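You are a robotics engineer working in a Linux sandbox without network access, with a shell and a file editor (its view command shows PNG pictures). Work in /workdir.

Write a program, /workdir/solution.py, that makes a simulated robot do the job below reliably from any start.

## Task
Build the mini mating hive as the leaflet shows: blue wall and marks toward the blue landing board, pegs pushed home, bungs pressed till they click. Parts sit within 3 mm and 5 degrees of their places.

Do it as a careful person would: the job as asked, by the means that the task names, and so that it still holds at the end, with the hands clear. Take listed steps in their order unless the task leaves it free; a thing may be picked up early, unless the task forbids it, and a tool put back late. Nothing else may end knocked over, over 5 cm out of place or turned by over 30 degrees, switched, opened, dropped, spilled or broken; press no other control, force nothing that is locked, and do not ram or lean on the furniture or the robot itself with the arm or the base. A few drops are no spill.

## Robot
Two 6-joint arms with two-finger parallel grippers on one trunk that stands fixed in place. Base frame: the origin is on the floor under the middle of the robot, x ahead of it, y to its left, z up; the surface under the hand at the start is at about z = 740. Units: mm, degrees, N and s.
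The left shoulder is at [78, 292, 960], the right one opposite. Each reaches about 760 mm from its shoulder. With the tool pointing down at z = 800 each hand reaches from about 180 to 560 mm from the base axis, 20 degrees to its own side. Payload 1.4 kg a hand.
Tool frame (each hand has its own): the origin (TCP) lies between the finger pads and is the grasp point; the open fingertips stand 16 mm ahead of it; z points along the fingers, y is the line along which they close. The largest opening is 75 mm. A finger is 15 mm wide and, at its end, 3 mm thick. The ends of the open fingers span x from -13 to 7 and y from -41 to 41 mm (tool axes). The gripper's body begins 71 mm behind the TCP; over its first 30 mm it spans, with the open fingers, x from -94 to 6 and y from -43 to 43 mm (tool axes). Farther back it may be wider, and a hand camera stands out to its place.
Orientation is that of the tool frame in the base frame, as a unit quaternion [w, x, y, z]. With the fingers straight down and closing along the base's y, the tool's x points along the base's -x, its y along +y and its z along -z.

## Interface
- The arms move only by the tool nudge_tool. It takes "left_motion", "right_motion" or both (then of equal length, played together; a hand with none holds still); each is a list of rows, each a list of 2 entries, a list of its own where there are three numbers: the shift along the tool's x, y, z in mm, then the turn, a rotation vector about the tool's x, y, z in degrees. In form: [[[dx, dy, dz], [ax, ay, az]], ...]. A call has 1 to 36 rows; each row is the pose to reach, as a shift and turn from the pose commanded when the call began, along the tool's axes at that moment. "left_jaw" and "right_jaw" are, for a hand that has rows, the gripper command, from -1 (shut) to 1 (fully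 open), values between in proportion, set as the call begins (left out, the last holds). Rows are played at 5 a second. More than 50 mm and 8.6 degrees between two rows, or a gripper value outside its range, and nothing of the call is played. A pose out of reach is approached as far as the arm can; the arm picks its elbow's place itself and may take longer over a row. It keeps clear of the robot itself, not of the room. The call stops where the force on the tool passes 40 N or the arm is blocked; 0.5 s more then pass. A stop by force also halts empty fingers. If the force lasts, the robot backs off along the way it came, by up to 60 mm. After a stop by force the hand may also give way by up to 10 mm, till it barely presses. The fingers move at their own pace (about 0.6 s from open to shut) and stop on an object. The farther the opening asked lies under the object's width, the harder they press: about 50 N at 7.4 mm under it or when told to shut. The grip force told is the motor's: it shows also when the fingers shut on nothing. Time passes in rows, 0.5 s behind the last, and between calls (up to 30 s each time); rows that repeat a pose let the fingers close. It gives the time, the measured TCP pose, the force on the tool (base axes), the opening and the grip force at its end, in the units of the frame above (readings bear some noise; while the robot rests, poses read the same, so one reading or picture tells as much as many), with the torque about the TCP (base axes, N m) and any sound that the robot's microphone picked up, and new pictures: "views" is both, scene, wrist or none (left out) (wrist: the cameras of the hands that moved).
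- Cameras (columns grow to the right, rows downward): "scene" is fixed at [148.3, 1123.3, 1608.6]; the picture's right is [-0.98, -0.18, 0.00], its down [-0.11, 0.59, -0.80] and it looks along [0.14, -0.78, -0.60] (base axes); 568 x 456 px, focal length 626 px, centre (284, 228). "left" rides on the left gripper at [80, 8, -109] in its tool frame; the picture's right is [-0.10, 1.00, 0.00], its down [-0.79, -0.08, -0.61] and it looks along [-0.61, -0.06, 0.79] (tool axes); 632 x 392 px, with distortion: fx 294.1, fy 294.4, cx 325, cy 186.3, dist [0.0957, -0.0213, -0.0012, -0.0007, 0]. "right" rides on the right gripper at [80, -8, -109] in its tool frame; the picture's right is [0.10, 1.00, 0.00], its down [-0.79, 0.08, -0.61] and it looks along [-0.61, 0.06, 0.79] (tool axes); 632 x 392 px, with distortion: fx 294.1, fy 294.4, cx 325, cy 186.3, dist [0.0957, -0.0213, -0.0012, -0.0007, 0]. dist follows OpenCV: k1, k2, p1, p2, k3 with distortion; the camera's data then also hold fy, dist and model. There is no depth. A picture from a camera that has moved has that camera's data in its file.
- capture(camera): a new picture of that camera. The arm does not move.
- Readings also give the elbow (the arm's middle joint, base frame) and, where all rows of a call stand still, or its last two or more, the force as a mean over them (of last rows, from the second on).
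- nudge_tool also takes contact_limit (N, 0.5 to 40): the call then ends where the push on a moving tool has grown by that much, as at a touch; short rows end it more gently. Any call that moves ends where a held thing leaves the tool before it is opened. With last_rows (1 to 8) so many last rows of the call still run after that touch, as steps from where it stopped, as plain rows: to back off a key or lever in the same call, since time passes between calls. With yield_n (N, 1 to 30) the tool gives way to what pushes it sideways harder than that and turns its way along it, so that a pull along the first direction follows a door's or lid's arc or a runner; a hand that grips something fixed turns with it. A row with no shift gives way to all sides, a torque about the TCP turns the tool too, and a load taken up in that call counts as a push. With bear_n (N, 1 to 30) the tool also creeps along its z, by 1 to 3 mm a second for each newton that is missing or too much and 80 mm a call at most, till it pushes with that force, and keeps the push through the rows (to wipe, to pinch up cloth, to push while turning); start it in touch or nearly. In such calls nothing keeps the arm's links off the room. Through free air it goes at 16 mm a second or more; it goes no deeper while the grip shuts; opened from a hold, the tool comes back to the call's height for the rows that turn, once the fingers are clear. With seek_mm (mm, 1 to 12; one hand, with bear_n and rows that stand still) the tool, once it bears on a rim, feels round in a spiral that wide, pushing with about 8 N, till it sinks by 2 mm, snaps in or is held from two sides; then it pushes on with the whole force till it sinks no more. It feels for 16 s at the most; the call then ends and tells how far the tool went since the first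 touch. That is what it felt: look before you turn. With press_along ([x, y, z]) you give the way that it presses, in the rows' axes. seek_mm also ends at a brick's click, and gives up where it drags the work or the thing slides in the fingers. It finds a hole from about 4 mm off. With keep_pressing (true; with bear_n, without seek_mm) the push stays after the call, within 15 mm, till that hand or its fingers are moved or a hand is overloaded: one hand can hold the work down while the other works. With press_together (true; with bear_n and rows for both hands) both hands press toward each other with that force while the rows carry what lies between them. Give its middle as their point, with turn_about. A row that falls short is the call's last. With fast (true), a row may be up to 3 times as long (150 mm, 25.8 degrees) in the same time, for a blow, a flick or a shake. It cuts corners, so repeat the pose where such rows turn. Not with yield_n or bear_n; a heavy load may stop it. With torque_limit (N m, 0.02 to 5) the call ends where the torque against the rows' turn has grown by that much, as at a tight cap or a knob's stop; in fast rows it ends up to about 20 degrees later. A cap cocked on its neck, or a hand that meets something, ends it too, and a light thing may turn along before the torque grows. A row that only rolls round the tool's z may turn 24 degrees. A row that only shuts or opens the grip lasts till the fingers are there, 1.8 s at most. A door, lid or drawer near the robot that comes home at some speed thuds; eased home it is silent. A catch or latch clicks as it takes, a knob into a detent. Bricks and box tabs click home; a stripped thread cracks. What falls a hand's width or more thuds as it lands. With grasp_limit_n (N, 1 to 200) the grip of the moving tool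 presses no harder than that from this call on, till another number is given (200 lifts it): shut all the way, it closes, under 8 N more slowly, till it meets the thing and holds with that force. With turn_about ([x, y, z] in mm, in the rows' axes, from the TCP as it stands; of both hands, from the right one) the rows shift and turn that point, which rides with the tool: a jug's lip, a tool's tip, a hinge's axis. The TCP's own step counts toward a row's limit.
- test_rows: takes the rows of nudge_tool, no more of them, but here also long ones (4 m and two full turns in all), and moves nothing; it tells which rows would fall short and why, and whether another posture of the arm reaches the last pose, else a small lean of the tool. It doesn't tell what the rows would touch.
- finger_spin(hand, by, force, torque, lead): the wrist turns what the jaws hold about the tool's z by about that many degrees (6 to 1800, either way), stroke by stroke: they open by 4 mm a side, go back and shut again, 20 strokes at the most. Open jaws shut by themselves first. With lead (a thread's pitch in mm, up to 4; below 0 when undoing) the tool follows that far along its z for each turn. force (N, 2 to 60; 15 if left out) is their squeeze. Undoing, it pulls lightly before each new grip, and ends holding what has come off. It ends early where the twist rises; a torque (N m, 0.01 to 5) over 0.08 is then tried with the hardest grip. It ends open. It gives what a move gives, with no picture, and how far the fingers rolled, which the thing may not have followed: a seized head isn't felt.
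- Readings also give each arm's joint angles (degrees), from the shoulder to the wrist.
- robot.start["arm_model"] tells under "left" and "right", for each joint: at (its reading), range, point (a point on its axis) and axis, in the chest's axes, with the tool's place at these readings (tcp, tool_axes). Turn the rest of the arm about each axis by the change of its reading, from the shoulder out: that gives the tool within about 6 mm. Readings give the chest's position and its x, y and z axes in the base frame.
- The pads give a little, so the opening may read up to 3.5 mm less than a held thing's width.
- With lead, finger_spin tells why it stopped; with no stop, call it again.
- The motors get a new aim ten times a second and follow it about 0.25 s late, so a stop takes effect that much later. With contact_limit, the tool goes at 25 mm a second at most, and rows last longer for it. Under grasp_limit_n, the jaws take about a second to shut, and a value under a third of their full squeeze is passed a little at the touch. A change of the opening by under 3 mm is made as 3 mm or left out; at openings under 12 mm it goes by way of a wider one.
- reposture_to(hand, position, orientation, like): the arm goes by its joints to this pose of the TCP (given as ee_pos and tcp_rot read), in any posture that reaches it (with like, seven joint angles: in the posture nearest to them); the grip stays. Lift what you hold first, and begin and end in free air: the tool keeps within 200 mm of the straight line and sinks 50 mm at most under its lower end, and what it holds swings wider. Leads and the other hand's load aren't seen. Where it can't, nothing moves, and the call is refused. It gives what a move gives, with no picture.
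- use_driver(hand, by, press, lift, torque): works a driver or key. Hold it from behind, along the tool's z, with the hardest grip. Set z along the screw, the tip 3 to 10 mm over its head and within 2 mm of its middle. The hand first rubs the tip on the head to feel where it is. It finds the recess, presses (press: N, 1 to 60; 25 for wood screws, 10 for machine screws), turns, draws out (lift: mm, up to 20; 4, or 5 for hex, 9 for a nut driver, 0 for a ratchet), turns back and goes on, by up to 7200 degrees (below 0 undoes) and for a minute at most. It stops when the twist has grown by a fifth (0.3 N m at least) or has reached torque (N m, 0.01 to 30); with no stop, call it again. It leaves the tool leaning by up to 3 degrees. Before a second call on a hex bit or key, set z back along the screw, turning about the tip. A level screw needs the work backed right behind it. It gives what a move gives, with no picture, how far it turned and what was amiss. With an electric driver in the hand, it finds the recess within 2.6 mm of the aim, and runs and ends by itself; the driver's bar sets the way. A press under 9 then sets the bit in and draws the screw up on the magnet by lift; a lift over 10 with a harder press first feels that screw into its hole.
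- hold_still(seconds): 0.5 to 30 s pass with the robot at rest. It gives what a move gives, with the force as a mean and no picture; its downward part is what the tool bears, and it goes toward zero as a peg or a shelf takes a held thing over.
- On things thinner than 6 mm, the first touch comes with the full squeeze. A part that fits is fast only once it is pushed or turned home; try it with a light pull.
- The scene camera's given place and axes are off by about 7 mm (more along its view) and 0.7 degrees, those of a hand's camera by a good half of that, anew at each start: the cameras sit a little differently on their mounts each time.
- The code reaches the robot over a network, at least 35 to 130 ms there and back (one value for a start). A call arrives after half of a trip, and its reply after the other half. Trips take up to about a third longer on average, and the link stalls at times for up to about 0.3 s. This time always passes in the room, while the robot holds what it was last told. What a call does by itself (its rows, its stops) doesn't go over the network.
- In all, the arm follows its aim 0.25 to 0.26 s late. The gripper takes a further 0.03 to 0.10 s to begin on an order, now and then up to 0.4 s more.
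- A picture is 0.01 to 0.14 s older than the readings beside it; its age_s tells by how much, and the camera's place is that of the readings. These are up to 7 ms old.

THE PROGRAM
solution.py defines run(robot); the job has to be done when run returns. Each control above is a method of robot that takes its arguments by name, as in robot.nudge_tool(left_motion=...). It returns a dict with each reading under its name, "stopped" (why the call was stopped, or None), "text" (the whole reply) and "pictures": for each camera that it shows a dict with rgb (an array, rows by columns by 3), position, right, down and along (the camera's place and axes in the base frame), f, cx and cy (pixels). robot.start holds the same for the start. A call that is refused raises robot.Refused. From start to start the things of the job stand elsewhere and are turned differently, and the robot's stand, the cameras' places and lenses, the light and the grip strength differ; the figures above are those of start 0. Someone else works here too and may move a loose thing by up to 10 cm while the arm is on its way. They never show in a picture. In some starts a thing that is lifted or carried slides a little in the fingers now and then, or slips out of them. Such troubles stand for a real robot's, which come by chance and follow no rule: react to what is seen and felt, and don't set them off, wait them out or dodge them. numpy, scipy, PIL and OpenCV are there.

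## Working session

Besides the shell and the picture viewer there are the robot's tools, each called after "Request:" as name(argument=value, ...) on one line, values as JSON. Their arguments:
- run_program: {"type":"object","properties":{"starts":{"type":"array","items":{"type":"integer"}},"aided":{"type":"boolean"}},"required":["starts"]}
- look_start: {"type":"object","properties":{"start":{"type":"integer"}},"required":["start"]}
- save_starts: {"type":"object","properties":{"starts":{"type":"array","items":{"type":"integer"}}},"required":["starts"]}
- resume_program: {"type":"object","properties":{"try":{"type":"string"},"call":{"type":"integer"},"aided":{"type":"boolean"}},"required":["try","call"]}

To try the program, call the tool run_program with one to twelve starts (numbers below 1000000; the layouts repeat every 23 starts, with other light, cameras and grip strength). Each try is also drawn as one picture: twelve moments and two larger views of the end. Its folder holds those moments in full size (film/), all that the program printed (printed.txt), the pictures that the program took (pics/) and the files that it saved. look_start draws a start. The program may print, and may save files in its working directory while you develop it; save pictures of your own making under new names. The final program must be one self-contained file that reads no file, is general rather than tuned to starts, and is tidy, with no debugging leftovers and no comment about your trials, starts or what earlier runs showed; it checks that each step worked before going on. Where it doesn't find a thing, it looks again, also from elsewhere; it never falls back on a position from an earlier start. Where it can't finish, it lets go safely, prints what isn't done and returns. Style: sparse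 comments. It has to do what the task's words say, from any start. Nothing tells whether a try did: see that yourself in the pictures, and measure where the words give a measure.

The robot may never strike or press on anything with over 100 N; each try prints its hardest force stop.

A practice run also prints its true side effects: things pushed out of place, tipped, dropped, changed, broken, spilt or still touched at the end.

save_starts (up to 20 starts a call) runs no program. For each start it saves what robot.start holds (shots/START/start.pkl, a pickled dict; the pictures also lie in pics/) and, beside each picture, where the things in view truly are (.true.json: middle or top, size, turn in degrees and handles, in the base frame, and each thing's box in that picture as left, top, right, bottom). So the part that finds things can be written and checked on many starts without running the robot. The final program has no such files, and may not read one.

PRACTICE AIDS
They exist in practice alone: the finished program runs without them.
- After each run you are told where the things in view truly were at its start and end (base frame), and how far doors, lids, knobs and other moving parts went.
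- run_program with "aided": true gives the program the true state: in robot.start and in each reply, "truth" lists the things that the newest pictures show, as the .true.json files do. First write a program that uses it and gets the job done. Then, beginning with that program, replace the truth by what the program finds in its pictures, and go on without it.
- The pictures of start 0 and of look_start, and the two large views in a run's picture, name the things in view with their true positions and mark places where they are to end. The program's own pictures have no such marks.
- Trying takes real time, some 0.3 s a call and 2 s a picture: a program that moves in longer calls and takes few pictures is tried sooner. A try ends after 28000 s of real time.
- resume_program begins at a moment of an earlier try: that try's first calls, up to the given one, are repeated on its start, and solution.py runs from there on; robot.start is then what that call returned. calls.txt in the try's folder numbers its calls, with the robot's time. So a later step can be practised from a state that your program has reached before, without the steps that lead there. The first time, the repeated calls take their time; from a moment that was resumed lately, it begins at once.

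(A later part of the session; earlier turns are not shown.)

Request:
run_program(starts=[0,1,2,3,4,5,6,7,8,9,10,11], aided=true)

```text
start 0: the program ran to its end; ended at 51 s after 22 calls; force stops 0; side effects: none; picture: runs/011_start0/film.png
truly, at the start (base frame, mm): hive floor middle [395.0, 73.0, 747.0], turned -91.0 degrees; long side wall middle [475.0, 361.0, 807.0], turned -96.0 degrees; long side wall middle [508.0, 357.0, 807.0], turned -96.0 degrees; entrance wall middle [373.0, 372.0, 811.0], turned -96.0 degrees; vent wall middle [406.0, 369.0, 811.0], turned -96.0 degrees; feeder partition middle [442.0, 365.0, 800.0], turned -96.0 degrees; floor screen middle [229.0, 190.0, 750.0], turned 6.0 degrees; feeder cup middle [485.0, -299.0, 788.0], turned -70.0 degrees; feeder ladder middle [490.0, -427.0, 789.0], turned 71.0 degrees; mini frame middle [491.0, -163.0, 788.0], turned -91.0 degrees; mini frame middle [529.0, -163.0, 788.0], turned -91.0 degrees; mini frame middle [567.0, -164.0, 788.0], turned -91.0 degrees; mini frame middle [605.0, -164.0, 788.0], turned -91.0 degrees; entrance slide middle [211.0, 104.0, 798.0], turned -96.0 degrees; vent slide middle [540.0, 148.0, 744.0], turned 4.0 degrees; inner cover middle [333.0, -209.0, 751.0], turned -95.0 degrees
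truly, at the end (base frame, mm): hive floor middle [395.0, 73.0, 747.0], turned -91.0 degrees; long side wall middle [475.0, 361.0, 807.0], turned -96.0 degrees; long side wall middle [508.0, 357.0, 807.0], turned -96.0 degrees; entrance wall middle [373.0, 372.0, 811.0], turned -96.0 degrees; vent wall middle [406.0, 369.0, 811.0], turned -96.0 degrees; feeder partition middle [442.0, 365.0, 800.0], turned -96.0 degrees; floor screen middle [229.0, 190.0, 750.0], turned 6.0 degrees; feeder cup middle [485.0, -299.0, 788.0], turned -70.0 degrees; feeder ladder middle [490.0, -427.0, 789.0], turned 71.0 degrees; mini frame middle [491.0, -163.0, 788.0], turned -91.0 degrees; mini frame middle [529.0, -163.0, 788.0], turned -91.0 degrees; mini frame middle [567.0, -164.0, 788.0], turned -91.0 degrees; mini frame middle [605.0, -164.0, 788.0], turned -91.0 degrees; entrance slide middle [211.0, 104.0, 798.0], turned -96.0 degrees; vent slide middle [540.0, 148.0, 744.0], turned 4.0 degrees; inner cover middle [333.0, -209.0, 751.0], turned -95.0 degrees

start 1: the program ran to its end; ended at 54 s after 22 calls; force stops 0; side effects: none; picture: runs/011_start1/film.png
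truly, at the start (base frame, mm): hive floor middle [445.0, 139.0, 747.0], turned -96.0 degrees; long side wall middle [520.0, 470.0, 807.0], turned -87.0 degrees; long side wall middle [553.0, 472.0, 807.0], turned -87.0 degrees; entrance wall middle [418.0, 465.0, 811.0], turned -87.0 degrees; vent wall middle [451.0, 467.0, 811.0], turned -87.0 degrees; feeder partition middle [487.0, 468.0, 800.0], turned -87.0 degrees; floor screen middle [286.0, 206.0, 750.0], turned 98.0 degrees; feeder cup middle [663.0, -261.0, 788.0], turned 42.0 degrees; feeder ladder middle [402.0, -283.0, 789.0], turned 66.0 degrees; mini frame middle [452.0, -118.0, 788.0], turned -114.0 degrees; mini frame middle [487.0, -133.0, 788.0], turned -114.0 degrees; mini frame middle [522.0, -149.0, 788.0], turned -114.0 degrees; mini frame middle [556.0, -164.0, 788.0], turned -114.0 degrees; entrance slide middle [203.0, 108.0, 798.0], turned -89.0 degrees; vent slide middle [249.0, 109.0, 798.0], turned -89.0 degrees; inner cover middle [254.0, -207.0, 751.0], turned -103.0 degrees
truly, at the end (base frame, mm): hive floor middle [445.0, 139.0, 747.0], turned -96.0 degrees; long side wall middle [520.0, 470.0, 807.0], turned -87.0 degrees; long side wall middle [553.0, 472.0, 807.0], turned -87.0 degrees; entrance wall middle [418.0, 465.0, 811.0], turned -87.0 degrees; vent wall middle [451.0, 467.0, 811.0], turned -87.0 degrees; feeder partition middle [487.0, 468.0, 800.0], turned -87.0 degrees; floor screen middle [286.0, 206.0, 750.0], turned 98.0 degrees; feeder cup middle [663.0, -261.0, 788.0], turned 42.0 degrees; feeder ladder middle [402.0, -283.0, 789.0], turned 66.0 degrees; mini frame middle [452.0, -118.0, 788.0], turned -114.0 degrees; mini frame middle [487.0, -133.0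, 788.0], turned -114.0 degrees; mini frame middle [556.0, -164.0, 788.0], turned -114.0 degrees; entrance slide middle [203.0, 108.0, 798.0], turned -89.0 degrees; vent slide middle [249.0, 109.0, 798.0], turned -89.0 degrees; inner cover middle [254.0, -207.0, 751.0], turned -103.0 degrees; hive lid middle [272.0, 487.0, 753.0], turned -83.0 degrees

start 2: the program ran to its end; ended at 51 s after 22 calls; force stops 0; side effects: none; picture: runs/011_start2/film.png
truly, at the start (base frame, mm): hive floor middle [445.0, 130.0, 747.0], turned -90.0 degrees; long side wall middle [555.0, 459.0, 807.0], turned -93.0 degrees; long side wall middle [588.0, 457.0, 807.0], turned -93.0 degrees; entrance wall middle [453.0, 466.0, 811.0], turned -93.0 degrees; vent wall middle [486.0, 464.0, 811.0], turned -93.0 degrees; feeder partition middle [522.0, 461.0, 800.0], turned -93.0 degrees; floor screen middle [288.0, 225.0, 750.0], turned 6.0 degrees; feeder cup middle [465.0, -255.0, 788.0], turned 68.0 degrees; feeder ladder middle [678.0, -213.0, 789.0], turned -178.0 degrees; mini frame middle [442.0, -118.0, 788.0], turned -97.0 degrees; mini frame middle [480.0, -122.0, 788.0], turned -97.0 degrees; mini frame middle [517.0, -127.0, 788.0], turned -97.0 degrees; mini frame middle [555.0, -132.0, 788.0], turned -97.0 degrees; entrance slide middle [236.0, 102.0, 798.0], turned -87.0 degrees; vent slide middle [592.0, 52.0, 744.0], turned -150.0 degrees; inner cover middle [306.0, -195.0, 751.0], turned -97.0 degrees
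truly, at the end (base frame, mm): hive floor middle [445.0, 130.0, 747.0], turned -90.0 degrees; long side wall middle [555.0, 459.0, 807.0], turned -93.0 degrees; long side wall middle [588.0, 457.0, 807.0], turned -93.0 degrees; entrance wall middle [453.0, 466.0, 811.0], turned -93.0 degrees; vent wall middle [486.0, 464.0, 811.0], turned -93.0 degrees; feeder partition middle [522.0, 461.0, 800.0], turned -93.0 degrees; floor screen middle [288.0, 225.0, 750.0], turned 6.0 degrees; feeder cup middle [465.0, -255.0, 788.0], turned 68.0 degrees; feeder ladder middle [678.0, -213.0, 789.0], turned -178.0 degrees; mini frame middle [442.0, -118.0, 788.0], turned -97.0 degrees; mini frame middle [480.0, -122.0, 788.0], turned -97.0 degrees; mini frame middle [517.0, -127.0, 788.0], turned -97.0 degrees; mini frame middle [555.0, -132.0, 788.0], turned -97.0 degrees; entrance slide middle [236.0, 102.0, 798.0], turned -87.0 degrees; vent slide middle [592.0, 52.0, 744.0], turned -150.0 degrees; inner cover middle [306.0, -195.0, 751.0], turned -97.0 degrees

start 3: the program ran to its end; ended at 53 s after 22 calls; force stops 0; side effects: none; picture: runs/011_start3/film.png
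truly, at the start (base frame, mm): hive floor middle [395.0, 80.0, 747.0], turned -90.0 degrees; long side wall middle [504.0, 351.0, 807.0], turned -80.0 degrees; long side wall middle [537.0, 357.0, 807.0], turned -80.0 degrees; entrance wall middle [404.0, 333.0, 811.0], turned -80.0 degrees; vent wall middle [436.0, 339.0, 811.0], turned -80.0 degrees; feeder partition middle [472.0, 345.0, 800.0], turned -80.0 degrees; floor screen middle [223.0, 167.0, 750.0], turned -33.0 degrees; feeder cup middle [620.0, -341.0, 788.0], turned 88.0 degrees; feeder ladder middle [464.0, -339.0, 789.0], turned 118.0 degrees; mini frame middle [391.0, -158.0, 788.0], turned -121.0 degrees; mini frame middle [423.0, -178.0, 788.0], turned -121.0 degrees; mini frame middle [456.0, -198.0, 788.0], turned -121.0 degrees; mini frame middle [488.0, -218.0, 788.0], turned -121.0 degrees; entrance slide middle [303.0, 106.0, 754.0], turned 128.0 degrees; vent slide middle [553.0, -6.0, 744.0], turned -155.0 degrees; inner cover middle [246.0, -230.0, 751.0], turned -91.0 degrees
truly, at the end (base frame, mm): hive floor middle [395.0, 80.0, 747.0], turned -90.0 degrees; long side wall middle [504.0, 351.0, 807.0], turned -80.0 degrees; long side wall middle [537.0, 357.0, 807.0], turned -80.0 degrees; entrance wall middle [404.0, 333.0, 811.0], turned -80.0 degrees; vent wall middle [436.0, 339.0, 811.0], turned -80.0 degrees; feeder partition middle [472.0, 345.0, 800.0], turned -80.0 degrees; floor screen middle [223.0, 167.0, 750.0], turned -33.0 degrees; feeder cup middle [620.0, -341.0, 788.0], turned 88.0 degrees; feeder ladder middle [464.0, -339.0, 789.0], turned 118.0 degrees; mini frame middle [391.0, -158.0, 788.0], turned -121.0 degrees; mini frame middle [423.0, -178.0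, 788.0], turned -121.0 degrees; mini frame middle [456.0, -198.0, 788.0], turned -121.0 degrees; mini frame middle [488.0, -218.0, 788.0], turned -121.0 degrees; entrance slide middle [303.0, 106.0, 754.0], turned 128.0 degrees; vent slide middle [553.0, -6.0, 744.0], turned -155.0 degrees; inner cover middle [246.0, -230.0, 751.0], turned -91.0 degrees

start 4: the program ran to its end; ended at 50 s after 22 calls; force stops 0; side effects: none; picture: runs/011_start4/film.png
truly, at the start (base frame, mm): hive floor middle [467.0, 32.0, 747.0], turned -91.0 degrees; long side wall middle [566.0, 351.0, 807.0], turned -97.0 degrees; long side wall middle [599.0, 347.0, 807.0], turned -97.0 degrees; entrance wall middle [465.0, 363.0, 811.0], turned -97.0 degrees; vent wall middle [497.0, 359.0, 811.0], turned -97.0 degrees; feeder partition middle [533.0, 355.0, 800.0], turned -97.0 degrees; floor screen middle [313.0, 119.0, 750.0], turned 110.0 degrees; feeder cup middle [346.0, -473.0, 788.0], turned 160.0 degrees; feeder ladder middle [433.0, -384.0, 789.0], turned 149.0 degrees; mini frame middle [422.0, -213.0, 788.0], turned -101.0 degrees; mini frame middle [459.0, -221.0, 788.0], turned -101.0 degrees; mini frame middle [497.0, -229.0, 788.0], turned -101.0 degrees; mini frame middle [534.0, -236.0, 788.0], turned -101.0 degrees; entrance slide middle [243.0, 19.0, 798.0], turned -90.0 degrees; vent slide middle [289.0, 18.0, 798.0], turned -90.0 degrees; inner cover middle [285.0, -288.0, 751.0], turned -92.0 degrees
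truly, at the end (base frame, mm): hive floor middle [467.0, 32.0, 747.0], turned -91.0 degrees; long side wall middle [566.0, 351.0, 807.0], turned -97.0 degrees; long side wall middle [599.0, 347.0, 807.0], turned -97.0 degrees; entrance wall middle [465.0, 363.0, 811.0], turned -97.0 degrees; vent wall middle [497.0, 359.0, 811.0], turned -97.0 degrees; feeder partition middle [533.0, 355.0, 800.0], turned -97.0 degrees; floor screen middle [313.0, 119.0, 750.0], turned 110.0 degrees; feeder cup middle [346.0, -473.0, 788.0], turned 160.0 degrees; feeder ladder middle [433.0, -384.0, 789.0], turned 149.0 degrees; mini frame middle [422.0, -213.0, 788.0], turned -101.0 degrees; mini frame middle [459.0, -221.0, 788.0], turned -101.0 degrees; mini frame middle [497.0, -229.0, 788.0], turned -101.0 degrees; mini frame middle [534.0, -236.0, 788.0], turned -101.0 degrees; entrance slide middle [243.0, 19.0, 798.0], turned -90.0 degrees; vent slide middle [289.0, 18.0, 798.0], turned -90.0 degrees; inner cover middle [285.0, -288.0, 751.0], turned -92.0 degrees

start 5: the program ran to its end; ended at 50 s after 22 calls; force stops 0; side effects: none; picture: runs/011_start5/film.png
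truly, at the start (base frame, mm): hive floor middle [477.0, 12.0, 747.0], turned -91.0 degrees; long side wall middle [530.0, 373.0, 807.0], turned -98.0 degrees; long side wall middle [563.0, 369.0, 807.0], turned -98.0 degrees; entrance wall middle [429.0, 388.0, 811.0], turned -98.0 degrees; vent wall middle [461.0, 383.0, 811.0], turned -98.0 degrees; feeder partition middle [497.0, 378.0, 800.0], turned -98.0 degrees; floor screen middle [266.0, 140.0, 750.0], turned -2.0 degrees; feeder cup middle [619.0, -286.0, 788.0], turned 156.0 degrees; feeder ladder middle [478.0, -450.0, 789.0], turned 128.0 degrees; mini frame middle [416.0, -232.0, 788.0], turned -86.0 degrees; mini frame middle [454.0, -229.0, 788.0], turned -86.0 degrees; mini frame middle [492.0, -226.0, 788.0], turned -86.0 degrees; mini frame middle [530.0, -224.0, 788.0], turned -86.0 degrees; entrance slide middle [207.0, 21.0, 744.0], turned 167.0 degrees; vent slide middle [269.0, -170.0, 744.0], turned 43.0 degrees; inner cover middle [298.0, -361.0, 751.0], turned -95.0 degrees
truly, at the end (base frame, mm): hive floor middle [477.0, 12.0, 747.0], turned -91.0 degrees; long side wall middle [530.0, 373.0, 807.0], turned -98.0 degrees; long side wall middle [563.0, 369.0, 807.0], turned -98.0 degrees; entrance wall middle [429.0, 388.0, 811.0], turned -98.0 degrees; vent wall middle [461.0, 383.0, 811.0], turned -98.0 degrees; feeder partition middle [497.0, 378.0, 800.0], turned -98.0 degrees; floor screen middle [266.0, 140.0, 750.0], turned -2.0 degrees; feeder cup middle [619.0, -286.0, 788.0], turned 156.0 degrees; feeder ladder middle [478.0, -450.0, 789.0], turned 128.0 degrees; mini frame middle [416.0, -232.0, 788.0], turned -86.0 degrees; mini frame middle [454.0, -229.0, 788.0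], turned -86.0 degrees; mini frame middle [492.0, -226.0, 788.0], turned -86.0 degrees; mini frame middle [530.0, -224.0, 788.0], turned -86.0 degrees; entrance slide middle [207.0, 21.0, 744.0], turned 167.0 degrees; vent slide middle [269.0, -170.0, 744.0], turned 43.0 degrees; inner cover middle [298.0, -361.0, 751.0], turned -95.0 degrees

start 6: the program ran to its end; ended at 53 s after 22 calls; force stops 0; side effects: none; picture: runs/011_start6/film.png
truly, at the start (base frame, mm): hive floor middle [445.0, 80.0, 747.0], turned -90.0 degrees; long side wall middle [559.0, 359.0, 807.0], turned -80.0 degrees; long side wall middle [592.0, 364.0, 807.0], turned -80.0 degrees; entrance wall middle [458.0, 341.0, 811.0], turned -80.0 degrees; vent wall middle [491.0, 347.0, 811.0], turned -80.0 degrees; feeder partition middle [527.0, 353.0, 800.0], turned -80.0 degrees; floor screen middle [280.0, 193.0, 750.0], turned -99.0 degrees; feeder cup middle [637.0, -296.0, 788.0], turned 38.0 degrees; feeder ladder middle [533.0, -386.0, 789.0], turned 57.0 degrees; mini frame middle [434.0, -186.0, 788.0], turned -103.0 degrees; mini frame middle [471.0, -195.0, 788.0], turned -103.0 degrees; mini frame middle [508.0, -204.0, 788.0], turned -103.0 degrees; mini frame middle [545.0, -213.0, 788.0], turned -103.0 degrees; entrance slide middle [271.0, -63.0, 751.0], turned -163.0 degrees; vent slide middle [297.0, 68.0, 798.0], turned -90.0 degrees; inner cover middle [298.0, -254.0, 751.0], turned -97.0 degrees
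truly, at the end (base frame, mm): hive floor middle [445.0, 80.0, 747.0], turned -90.0 degrees; long side wall middle [559.0, 359.0, 807.0], turned -80.0 degrees; long side wall middle [592.0, 364.0, 807.0], turned -80.0 degrees; entrance wall middle [458.0, 341.0, 811.0], turned -80.0 degrees; vent wall middle [491.0, 347.0, 811.0], turned -80.0 degrees; feeder partition middle [527.0, 353.0, 800.0], turned -80.0 degrees; floor screen middle [280.0, 193.0, 750.0], turned -99.0 degrees; feeder cup middle [637.0, -296.0, 788.0], turned 38.0 degrees; feeder ladder middle [533.0, -386.0, 789.0], turned 57.0 degrees; mini frame middle [434.0, -186.0, 788.0], turned -103.0 degrees; mini frame middle [471.0, -195.0, 788.0], turned -103.0 degrees; mini frame middle [508.0, -204.0, 788.0], turned -103.0 degrees; mini frame middle [545.0, -213.0, 788.0], turned -103.0 degrees; entrance slide middle [271.0, -63.0, 751.0], turned -163.0 degrees; vent slide middle [297.0, 68.0, 798.0], turned -90.0 degrees; inner cover middle [298.0, -254.0, 751.0], turned -97.0 degrees

start 7: the program ran to its end; ended at 53 s after 22 calls; force stops 0; side effects: none; picture: runs/011_start7/film.png
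truly, at the start (base frame, mm): hive floor middle [509.0, 32.0, 747.0], turned -84.0 degrees; long side wall middle [595.0, 379.0, 807.0], turned -77.0 degrees; long side wall middle [627.0, 386.0, 807.0], turned -77.0 degrees; entrance wall middle [495.0, 356.0, 811.0], turned -77.0 degrees; vent wall middle [527.0, 364.0, 811.0], turned -77.0 degrees; feeder partition middle [563.0, 371.0, 800.0], turned -77.0 degrees; floor screen middle [306.0, 135.0, 750.0], turned -92.0 degrees; feeder cup middle [664.0, -321.0, 788.0], turned -54.0 degrees; feeder ladder middle [710.0, -410.0, 789.0], turned -11.0 degrees; mini frame middle [462.0, -201.0, 788.0], turned -92.0 degrees; mini frame middle [500.0, -203.0, 788.0], turned -92.0 degrees; mini frame middle [538.0, -204.0, 788.0], turned -92.0 degrees; mini frame middle [576.0, -206.0, 788.0], turned -92.0 degrees; entrance slide middle [276.0, 29.0, 798.0], turned -90.0 degrees; vent slide middle [322.0, 30.0, 798.0], turned -90.0 degrees; inner cover middle [329.0, -252.0, 751.0], turned -90.0 degrees
truly, at the end (base frame, mm): hive floor middle [509.0, 32.0, 747.0], turned -84.0 degrees; long side wall middle [595.0, 379.0, 807.0], turned -77.0 degrees; long side wall middle [627.0, 386.0, 807.0], turned -77.0 degrees; entrance wall middle [495.0, 356.0, 811.0], turned -77.0 degrees; vent wall middle [527.0, 364.0, 811.0], turned -77.0 degrees; feeder partition middle [563.0, 371.0, 800.0], turned -77.0 degrees; floor screen middle [306.0, 135.0, 750.0], turned -92.0 degrees; feeder cup middle [664.0, -321.0, 788.0], turned -54.0 degrees; feeder ladder middle [710.0, -410.0, 789.0], turned -11.0 degrees; mini frame middle [462.0, -201.0, 788.0], turned -92.0 degrees; mini frame middle [500.0, -203.0, 788.0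], turned -92.0 degrees; mini frame middle [538.0, -204.0, 788.0], turned -92.0 degrees; mini frame middle [576.0, -206.0, 788.0], turned -92.0 degrees; entrance slide middle [276.0, 29.0, 798.0], turned -90.0 degrees; vent slide middle [322.0, 30.0, 798.0], turned -90.0 degrees; inner cover middle [329.0, -252.0, 751.0], turned -90.0 degrees

start 8: the program ran to its end; ended at 53 s after 22 calls; force stops 0; side effects: none; picture: runs/011_start8/film.png
truly, at the start (base frame, mm): hive floor middle [511.0, 77.0, 747.0], turned -95.0 degrees; long side wall middle [585.0, 387.0, 807.0], turned -73.0 degrees; long side wall middle [617.0, 396.0, 807.0], turned -73.0 degrees; entrance wall middle [488.0, 356.0, 811.0], turned -73.0 degrees; vent wall middle [519.0, 366.0, 811.0], turned -73.0 degrees; feeder partition middle [554.0, 377.0, 800.0], turned -73.0 degrees; floor screen middle [331.0, 186.0, 750.0], turned -84.0 degrees; feeder cup middle [660.0, -403.0, 788.0], turned -152.0 degrees; feeder ladder middle [651.0, -329.0, 789.0], turned -178.0 degrees; mini frame middle [463.0, -187.0, 788.0], turned -94.0 degrees; mini frame middle [501.0, -190.0, 788.0], turned -94.0 degrees; mini frame middle [538.0, -193.0, 788.0], turned -94.0 degrees; mini frame middle [576.0, -196.0, 788.0], turned -94.0 degrees; entrance slide middle [316.0, 80.0, 798.0], turned -95.0 degrees; vent slide middle [362.0, 77.0, 798.0], turned -95.0 degrees; inner cover middle [341.0, -226.0, 751.0], turned -87.0 degrees
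truly, at the end (base frame, mm): hive floor middle [511.0, 77.0, 747.0], turned -95.0 degrees; long side wall middle [585.0, 387.0, 807.0], turned -73.0 degrees; long side wall middle [617.0, 396.0, 807.0], turned -73.0 degrees; entrance wall middle [488.0, 356.0, 811.0], turned -73.0 degrees; vent wall middle [519.0, 366.0, 811.0], turned -73.0 degrees; feeder partition middle [554.0, 377.0, 800.0], turned -73.0 degrees; floor screen middle [331.0, 186.0, 750.0], turned -84.0 degrees; feeder cup middle [660.0, -403.0, 788.0], turned -152.0 degrees; feeder ladder middle [651.0, -329.0, 789.0], turned -178.0 degrees; mini frame middle [463.0, -187.0, 788.0], turned -94.0 degrees; mini frame middle [501.0, -190.0, 788.0], turned -94.0 degrees; mini frame middle [538.0, -193.0, 788.0], turned -94.0 degrees; mini frame middle [576.0, -196.0, 788.0], turned -94.0 degrees; entrance slide middle [316.0, 80.0, 798.0], turned -95.0 degrees; vent slide middle [362.0, 77.0, 798.0], turned -95.0 degrees; inner cover middle [341.0, -226.0, 751.0], turned -87.0 degrees

start 9: the program ran to its end; ended at 52 s after 22 calls; force stops 0; side effects: none; picture: runs/011_start9/film.png
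truly, at the start (base frame, mm): hive floor middle [395.0, 48.0, 747.0], turned -91.0 degrees; long side wall middle [470.0, 333.0, 807.0], turned -88.0 degrees; long side wall middle [503.0, 334.0, 807.0], turned -88.0 degrees; entrance wall middle [368.0, 328.0, 811.0], turned -88.0 degrees; vent wall middle [400.0, 330.0, 811.0], turned -88.0 degrees; feeder partition middle [437.0, 331.0, 800.0], turned -88.0 degrees; floor screen middle [229.0, 127.0, 750.0], turned -68.0 degrees; feeder cup middle [577.0, -341.0, 788.0], turned -160.0 degrees; feeder ladder middle [377.0, -468.0, 789.0], turned -151.0 degrees; mini frame middle [425.0, -208.0, 788.0], turned -83.0 degrees; mini frame middle [463.0, -203.0, 788.0], turned -83.0 degrees; mini frame middle [501.0, -199.0, 788.0], turned -83.0 degrees; mini frame middle [538.0, -194.0, 788.0], turned -83.0 degrees; entrance slide middle [314.0, 22.0, 757.0], turned 90.0 degrees; vent slide middle [545.0, 180.0, 744.0], turned -23.0 degrees; inner cover middle [259.0, -263.0, 751.0], turned -93.0 degrees
truly, at the end (base frame, mm): hive floor middle [395.0, 48.0, 747.0], turned -91.0 degrees; long side wall middle [470.0, 333.0, 807.0], turned -88.0 degrees; long side wall middle [503.0, 334.0, 807.0], turned -88.0 degrees; entrance wall middle [368.0, 328.0, 811.0], turned -88.0 degrees; vent wall middle [400.0, 330.0, 811.0], turned -88.0 degrees; feeder partition middle [437.0, 331.0, 800.0], turned -88.0 degrees; floor screen middle [229.0, 127.0, 750.0], turned -68.0 degrees; feeder cup middle [577.0, -341.0, 788.0], turned -160.0 degrees; feeder ladder middle [377.0, -468.0, 789.0], turned -151.0 degrees; mini frame middle [425.0, -208.0, 788.0], turned -83.0 degrees; mini frame middle [463.0, -203.0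, 788.0], turned -83.0 degrees; mini frame middle [501.0, -199.0, 788.0], turned -83.0 degrees; mini frame middle [538.0, -194.0, 788.0], turned -83.0 degrees; entrance slide middle [314.0, 22.0, 757.0], turned 90.0 degrees; vent slide middle [545.0, 180.0, 744.0], turned -23.0 degrees; inner cover middle [259.0, -263.0, 751.0], turned -93.0 degrees

start 10: the program ran to its end; ended at 52 s after 22 calls; force stops 0; side effects: none; picture: runs/011_start10/film.png
truly, at the start (base frame, mm): hive floor middle [434.0, 22.0, 747.0], turned -89.0 degrees; long side wall middle [474.0, 368.0, 807.0], turned -85.0 degrees; long side wall middle [507.0, 371.0, 807.0], turned -85.0 degrees; entrance wall middle [372.0, 360.0, 811.0], turned -85.0 degrees; vent wall middle [405.0, 363.0, 811.0], turned -85.0 degrees; feeder partition middle [441.0, 366.0, 800.0], turned -85.0 degrees; floor screen middle [266.0, 117.0, 750.0], turned -98.0 degrees; feeder cup middle [519.0, -438.0, 788.0], turned -119.0 degrees; feeder ladder middle [390.0, -465.0, 789.0], turned -117.0 degrees; mini frame middle [403.0, -201.0, 788.0], turned -107.0 degrees; mini frame middle [440.0, -212.0, 788.0], turned -107.0 degrees; mini frame middle [476.0, -223.0, 788.0], turned -107.0 degrees; mini frame middle [513.0, -234.0, 788.0], turned -107.0 degrees; entrance slide middle [209.0, 23.0, 776.0], turned 12.0 degrees; vent slide middle [300.0, -12.0, 765.0], turned -81.0 degrees; inner cover middle [255.0, -313.0, 751.0], turned -100.0 degrees
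truly, at the end (base frame, mm): hive floor middle [434.0, 22.0, 747.0], turned -89.0 degrees; long side wall middle [474.0, 368.0, 807.0], turned -85.0 degrees; long side wall middle [507.0, 371.0, 807.0], turned -85.0 degrees; entrance wall middle [372.0, 360.0, 811.0], turned -85.0 degrees; vent wall middle [405.0, 363.0, 811.0], turned -85.0 degrees; feeder partition middle [441.0, 366.0, 800.0], turned -85.0 degrees; floor screen middle [266.0, 117.0, 750.0], turned -98.0 degrees; feeder cup middle [519.0, -438.0, 788.0], turned -119.0 degrees; feeder ladder middle [390.0, -465.0, 789.0], turned -117.0 degrees; mini frame middle [403.0, -201.0, 788.0], turned -107.0 degrees; mini frame middle [440.0, -212.0, 788.0], turned -107.0 degrees; mini frame middle [476.0, -223.0, 788.0], turned -107.0 degrees; mini frame middle [513.0, -234.0, 788.0], turned -107.0 degrees; entrance slide middle [209.0, 23.0, 776.0], turned 12.0 degrees; vent slide middle [300.0, -12.0, 765.0], turned -81.0 degrees; inner cover middle [255.0, -313.0, 751.0], turned -100.0 degrees

start 11: the program ran to its end; ended at 52 s after 22 calls; force stops 0; side effects: none; picture: runs/011_start11/film.png
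truly, at the start (base frame, mm): hive floor middle [445.0, 30.0, 747.0], turned -90.0 degrees; long side wall middle [572.0, 365.0, 807.0], turned -96.0 degrees; long side wall middle [605.0, 362.0, 807.0], turned -96.0 degrees; entrance wall middle [471.0, 375.0, 811.0], turned -96.0 degrees; vent wall middle [503.0, 372.0, 811.0], turned -96.0 degrees; feeder partition middle [540.0, 369.0, 800.0], turned -96.0 degrees; floor screen middle [285.0, 135.0, 750.0], turned -83.0 degrees; feeder cup middle [588.0, -434.0, 788.0], turned -44.0 degrees; feeder ladder middle [436.0, -384.0, 789.0], turned 4.0 degrees; mini frame middle [464.0, -251.0, 788.0], turned -81.0 degrees; mini frame middle [502.0, -245.0, 788.0], turned -81.0 degrees; mini frame middle [540.0, -239.0, 788.0], turned -81.0 degrees; mini frame middle [577.0, -234.0, 788.0], turned -81.0 degrees; entrance slide middle [246.0, 31.0, 798.0], turned -92.0 degrees; vent slide middle [335.0, -74.0, 752.0], turned -1.0 degrees; inner cover middle [301.0, -291.0, 751.0], turned -86.0 degrees
truly, at the end (base frame, mm): hive floor middle [445.0, 30.0, 747.0], turned -90.0 degrees; long side wall middle [572.0, 365.0, 807.0], turned -96.0 degrees; long side wall middle [605.0, 362.0, 807.0], turned -96.0 degrees; entrance wall middle [471.0, 375.0, 811.0], turned -96.0 degrees; vent wall middle [503.0, 372.0, 811.0], turned -96.0 degrees; feeder partition middle [540.0, 369.0, 800.0], turned -96.0 degrees; floor screen middle [285.0, 135.0, 750.0], turned -83.0 degrees; feeder cup middle [588.0, -434.0, 788.0], turned -44.0 degrees; feeder ladder middle [436.0, -384.0, 789.0], turned 4.0 degrees; mini frame middle [464.0, -251.0, 788.0], turned -81.0 degrees; mini frame middle [502.0, -245.0, 788.0],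 turned -81.0 degrees; mini frame middle [540.0, -239.0, 788.0], turned -81.0 degrees; mini frame middle [577.0, -234.0, 788.0], turned -81.0 degrees; entrance slide middle [246.0, 31.0, 798.0], turned -92.0 degrees; vent slide middle [335.0, -74.0, 752.0], turned -1.0 degrees; inner cover middle [301.0, -291.0, 751.0], turned -86.0 degrees
```

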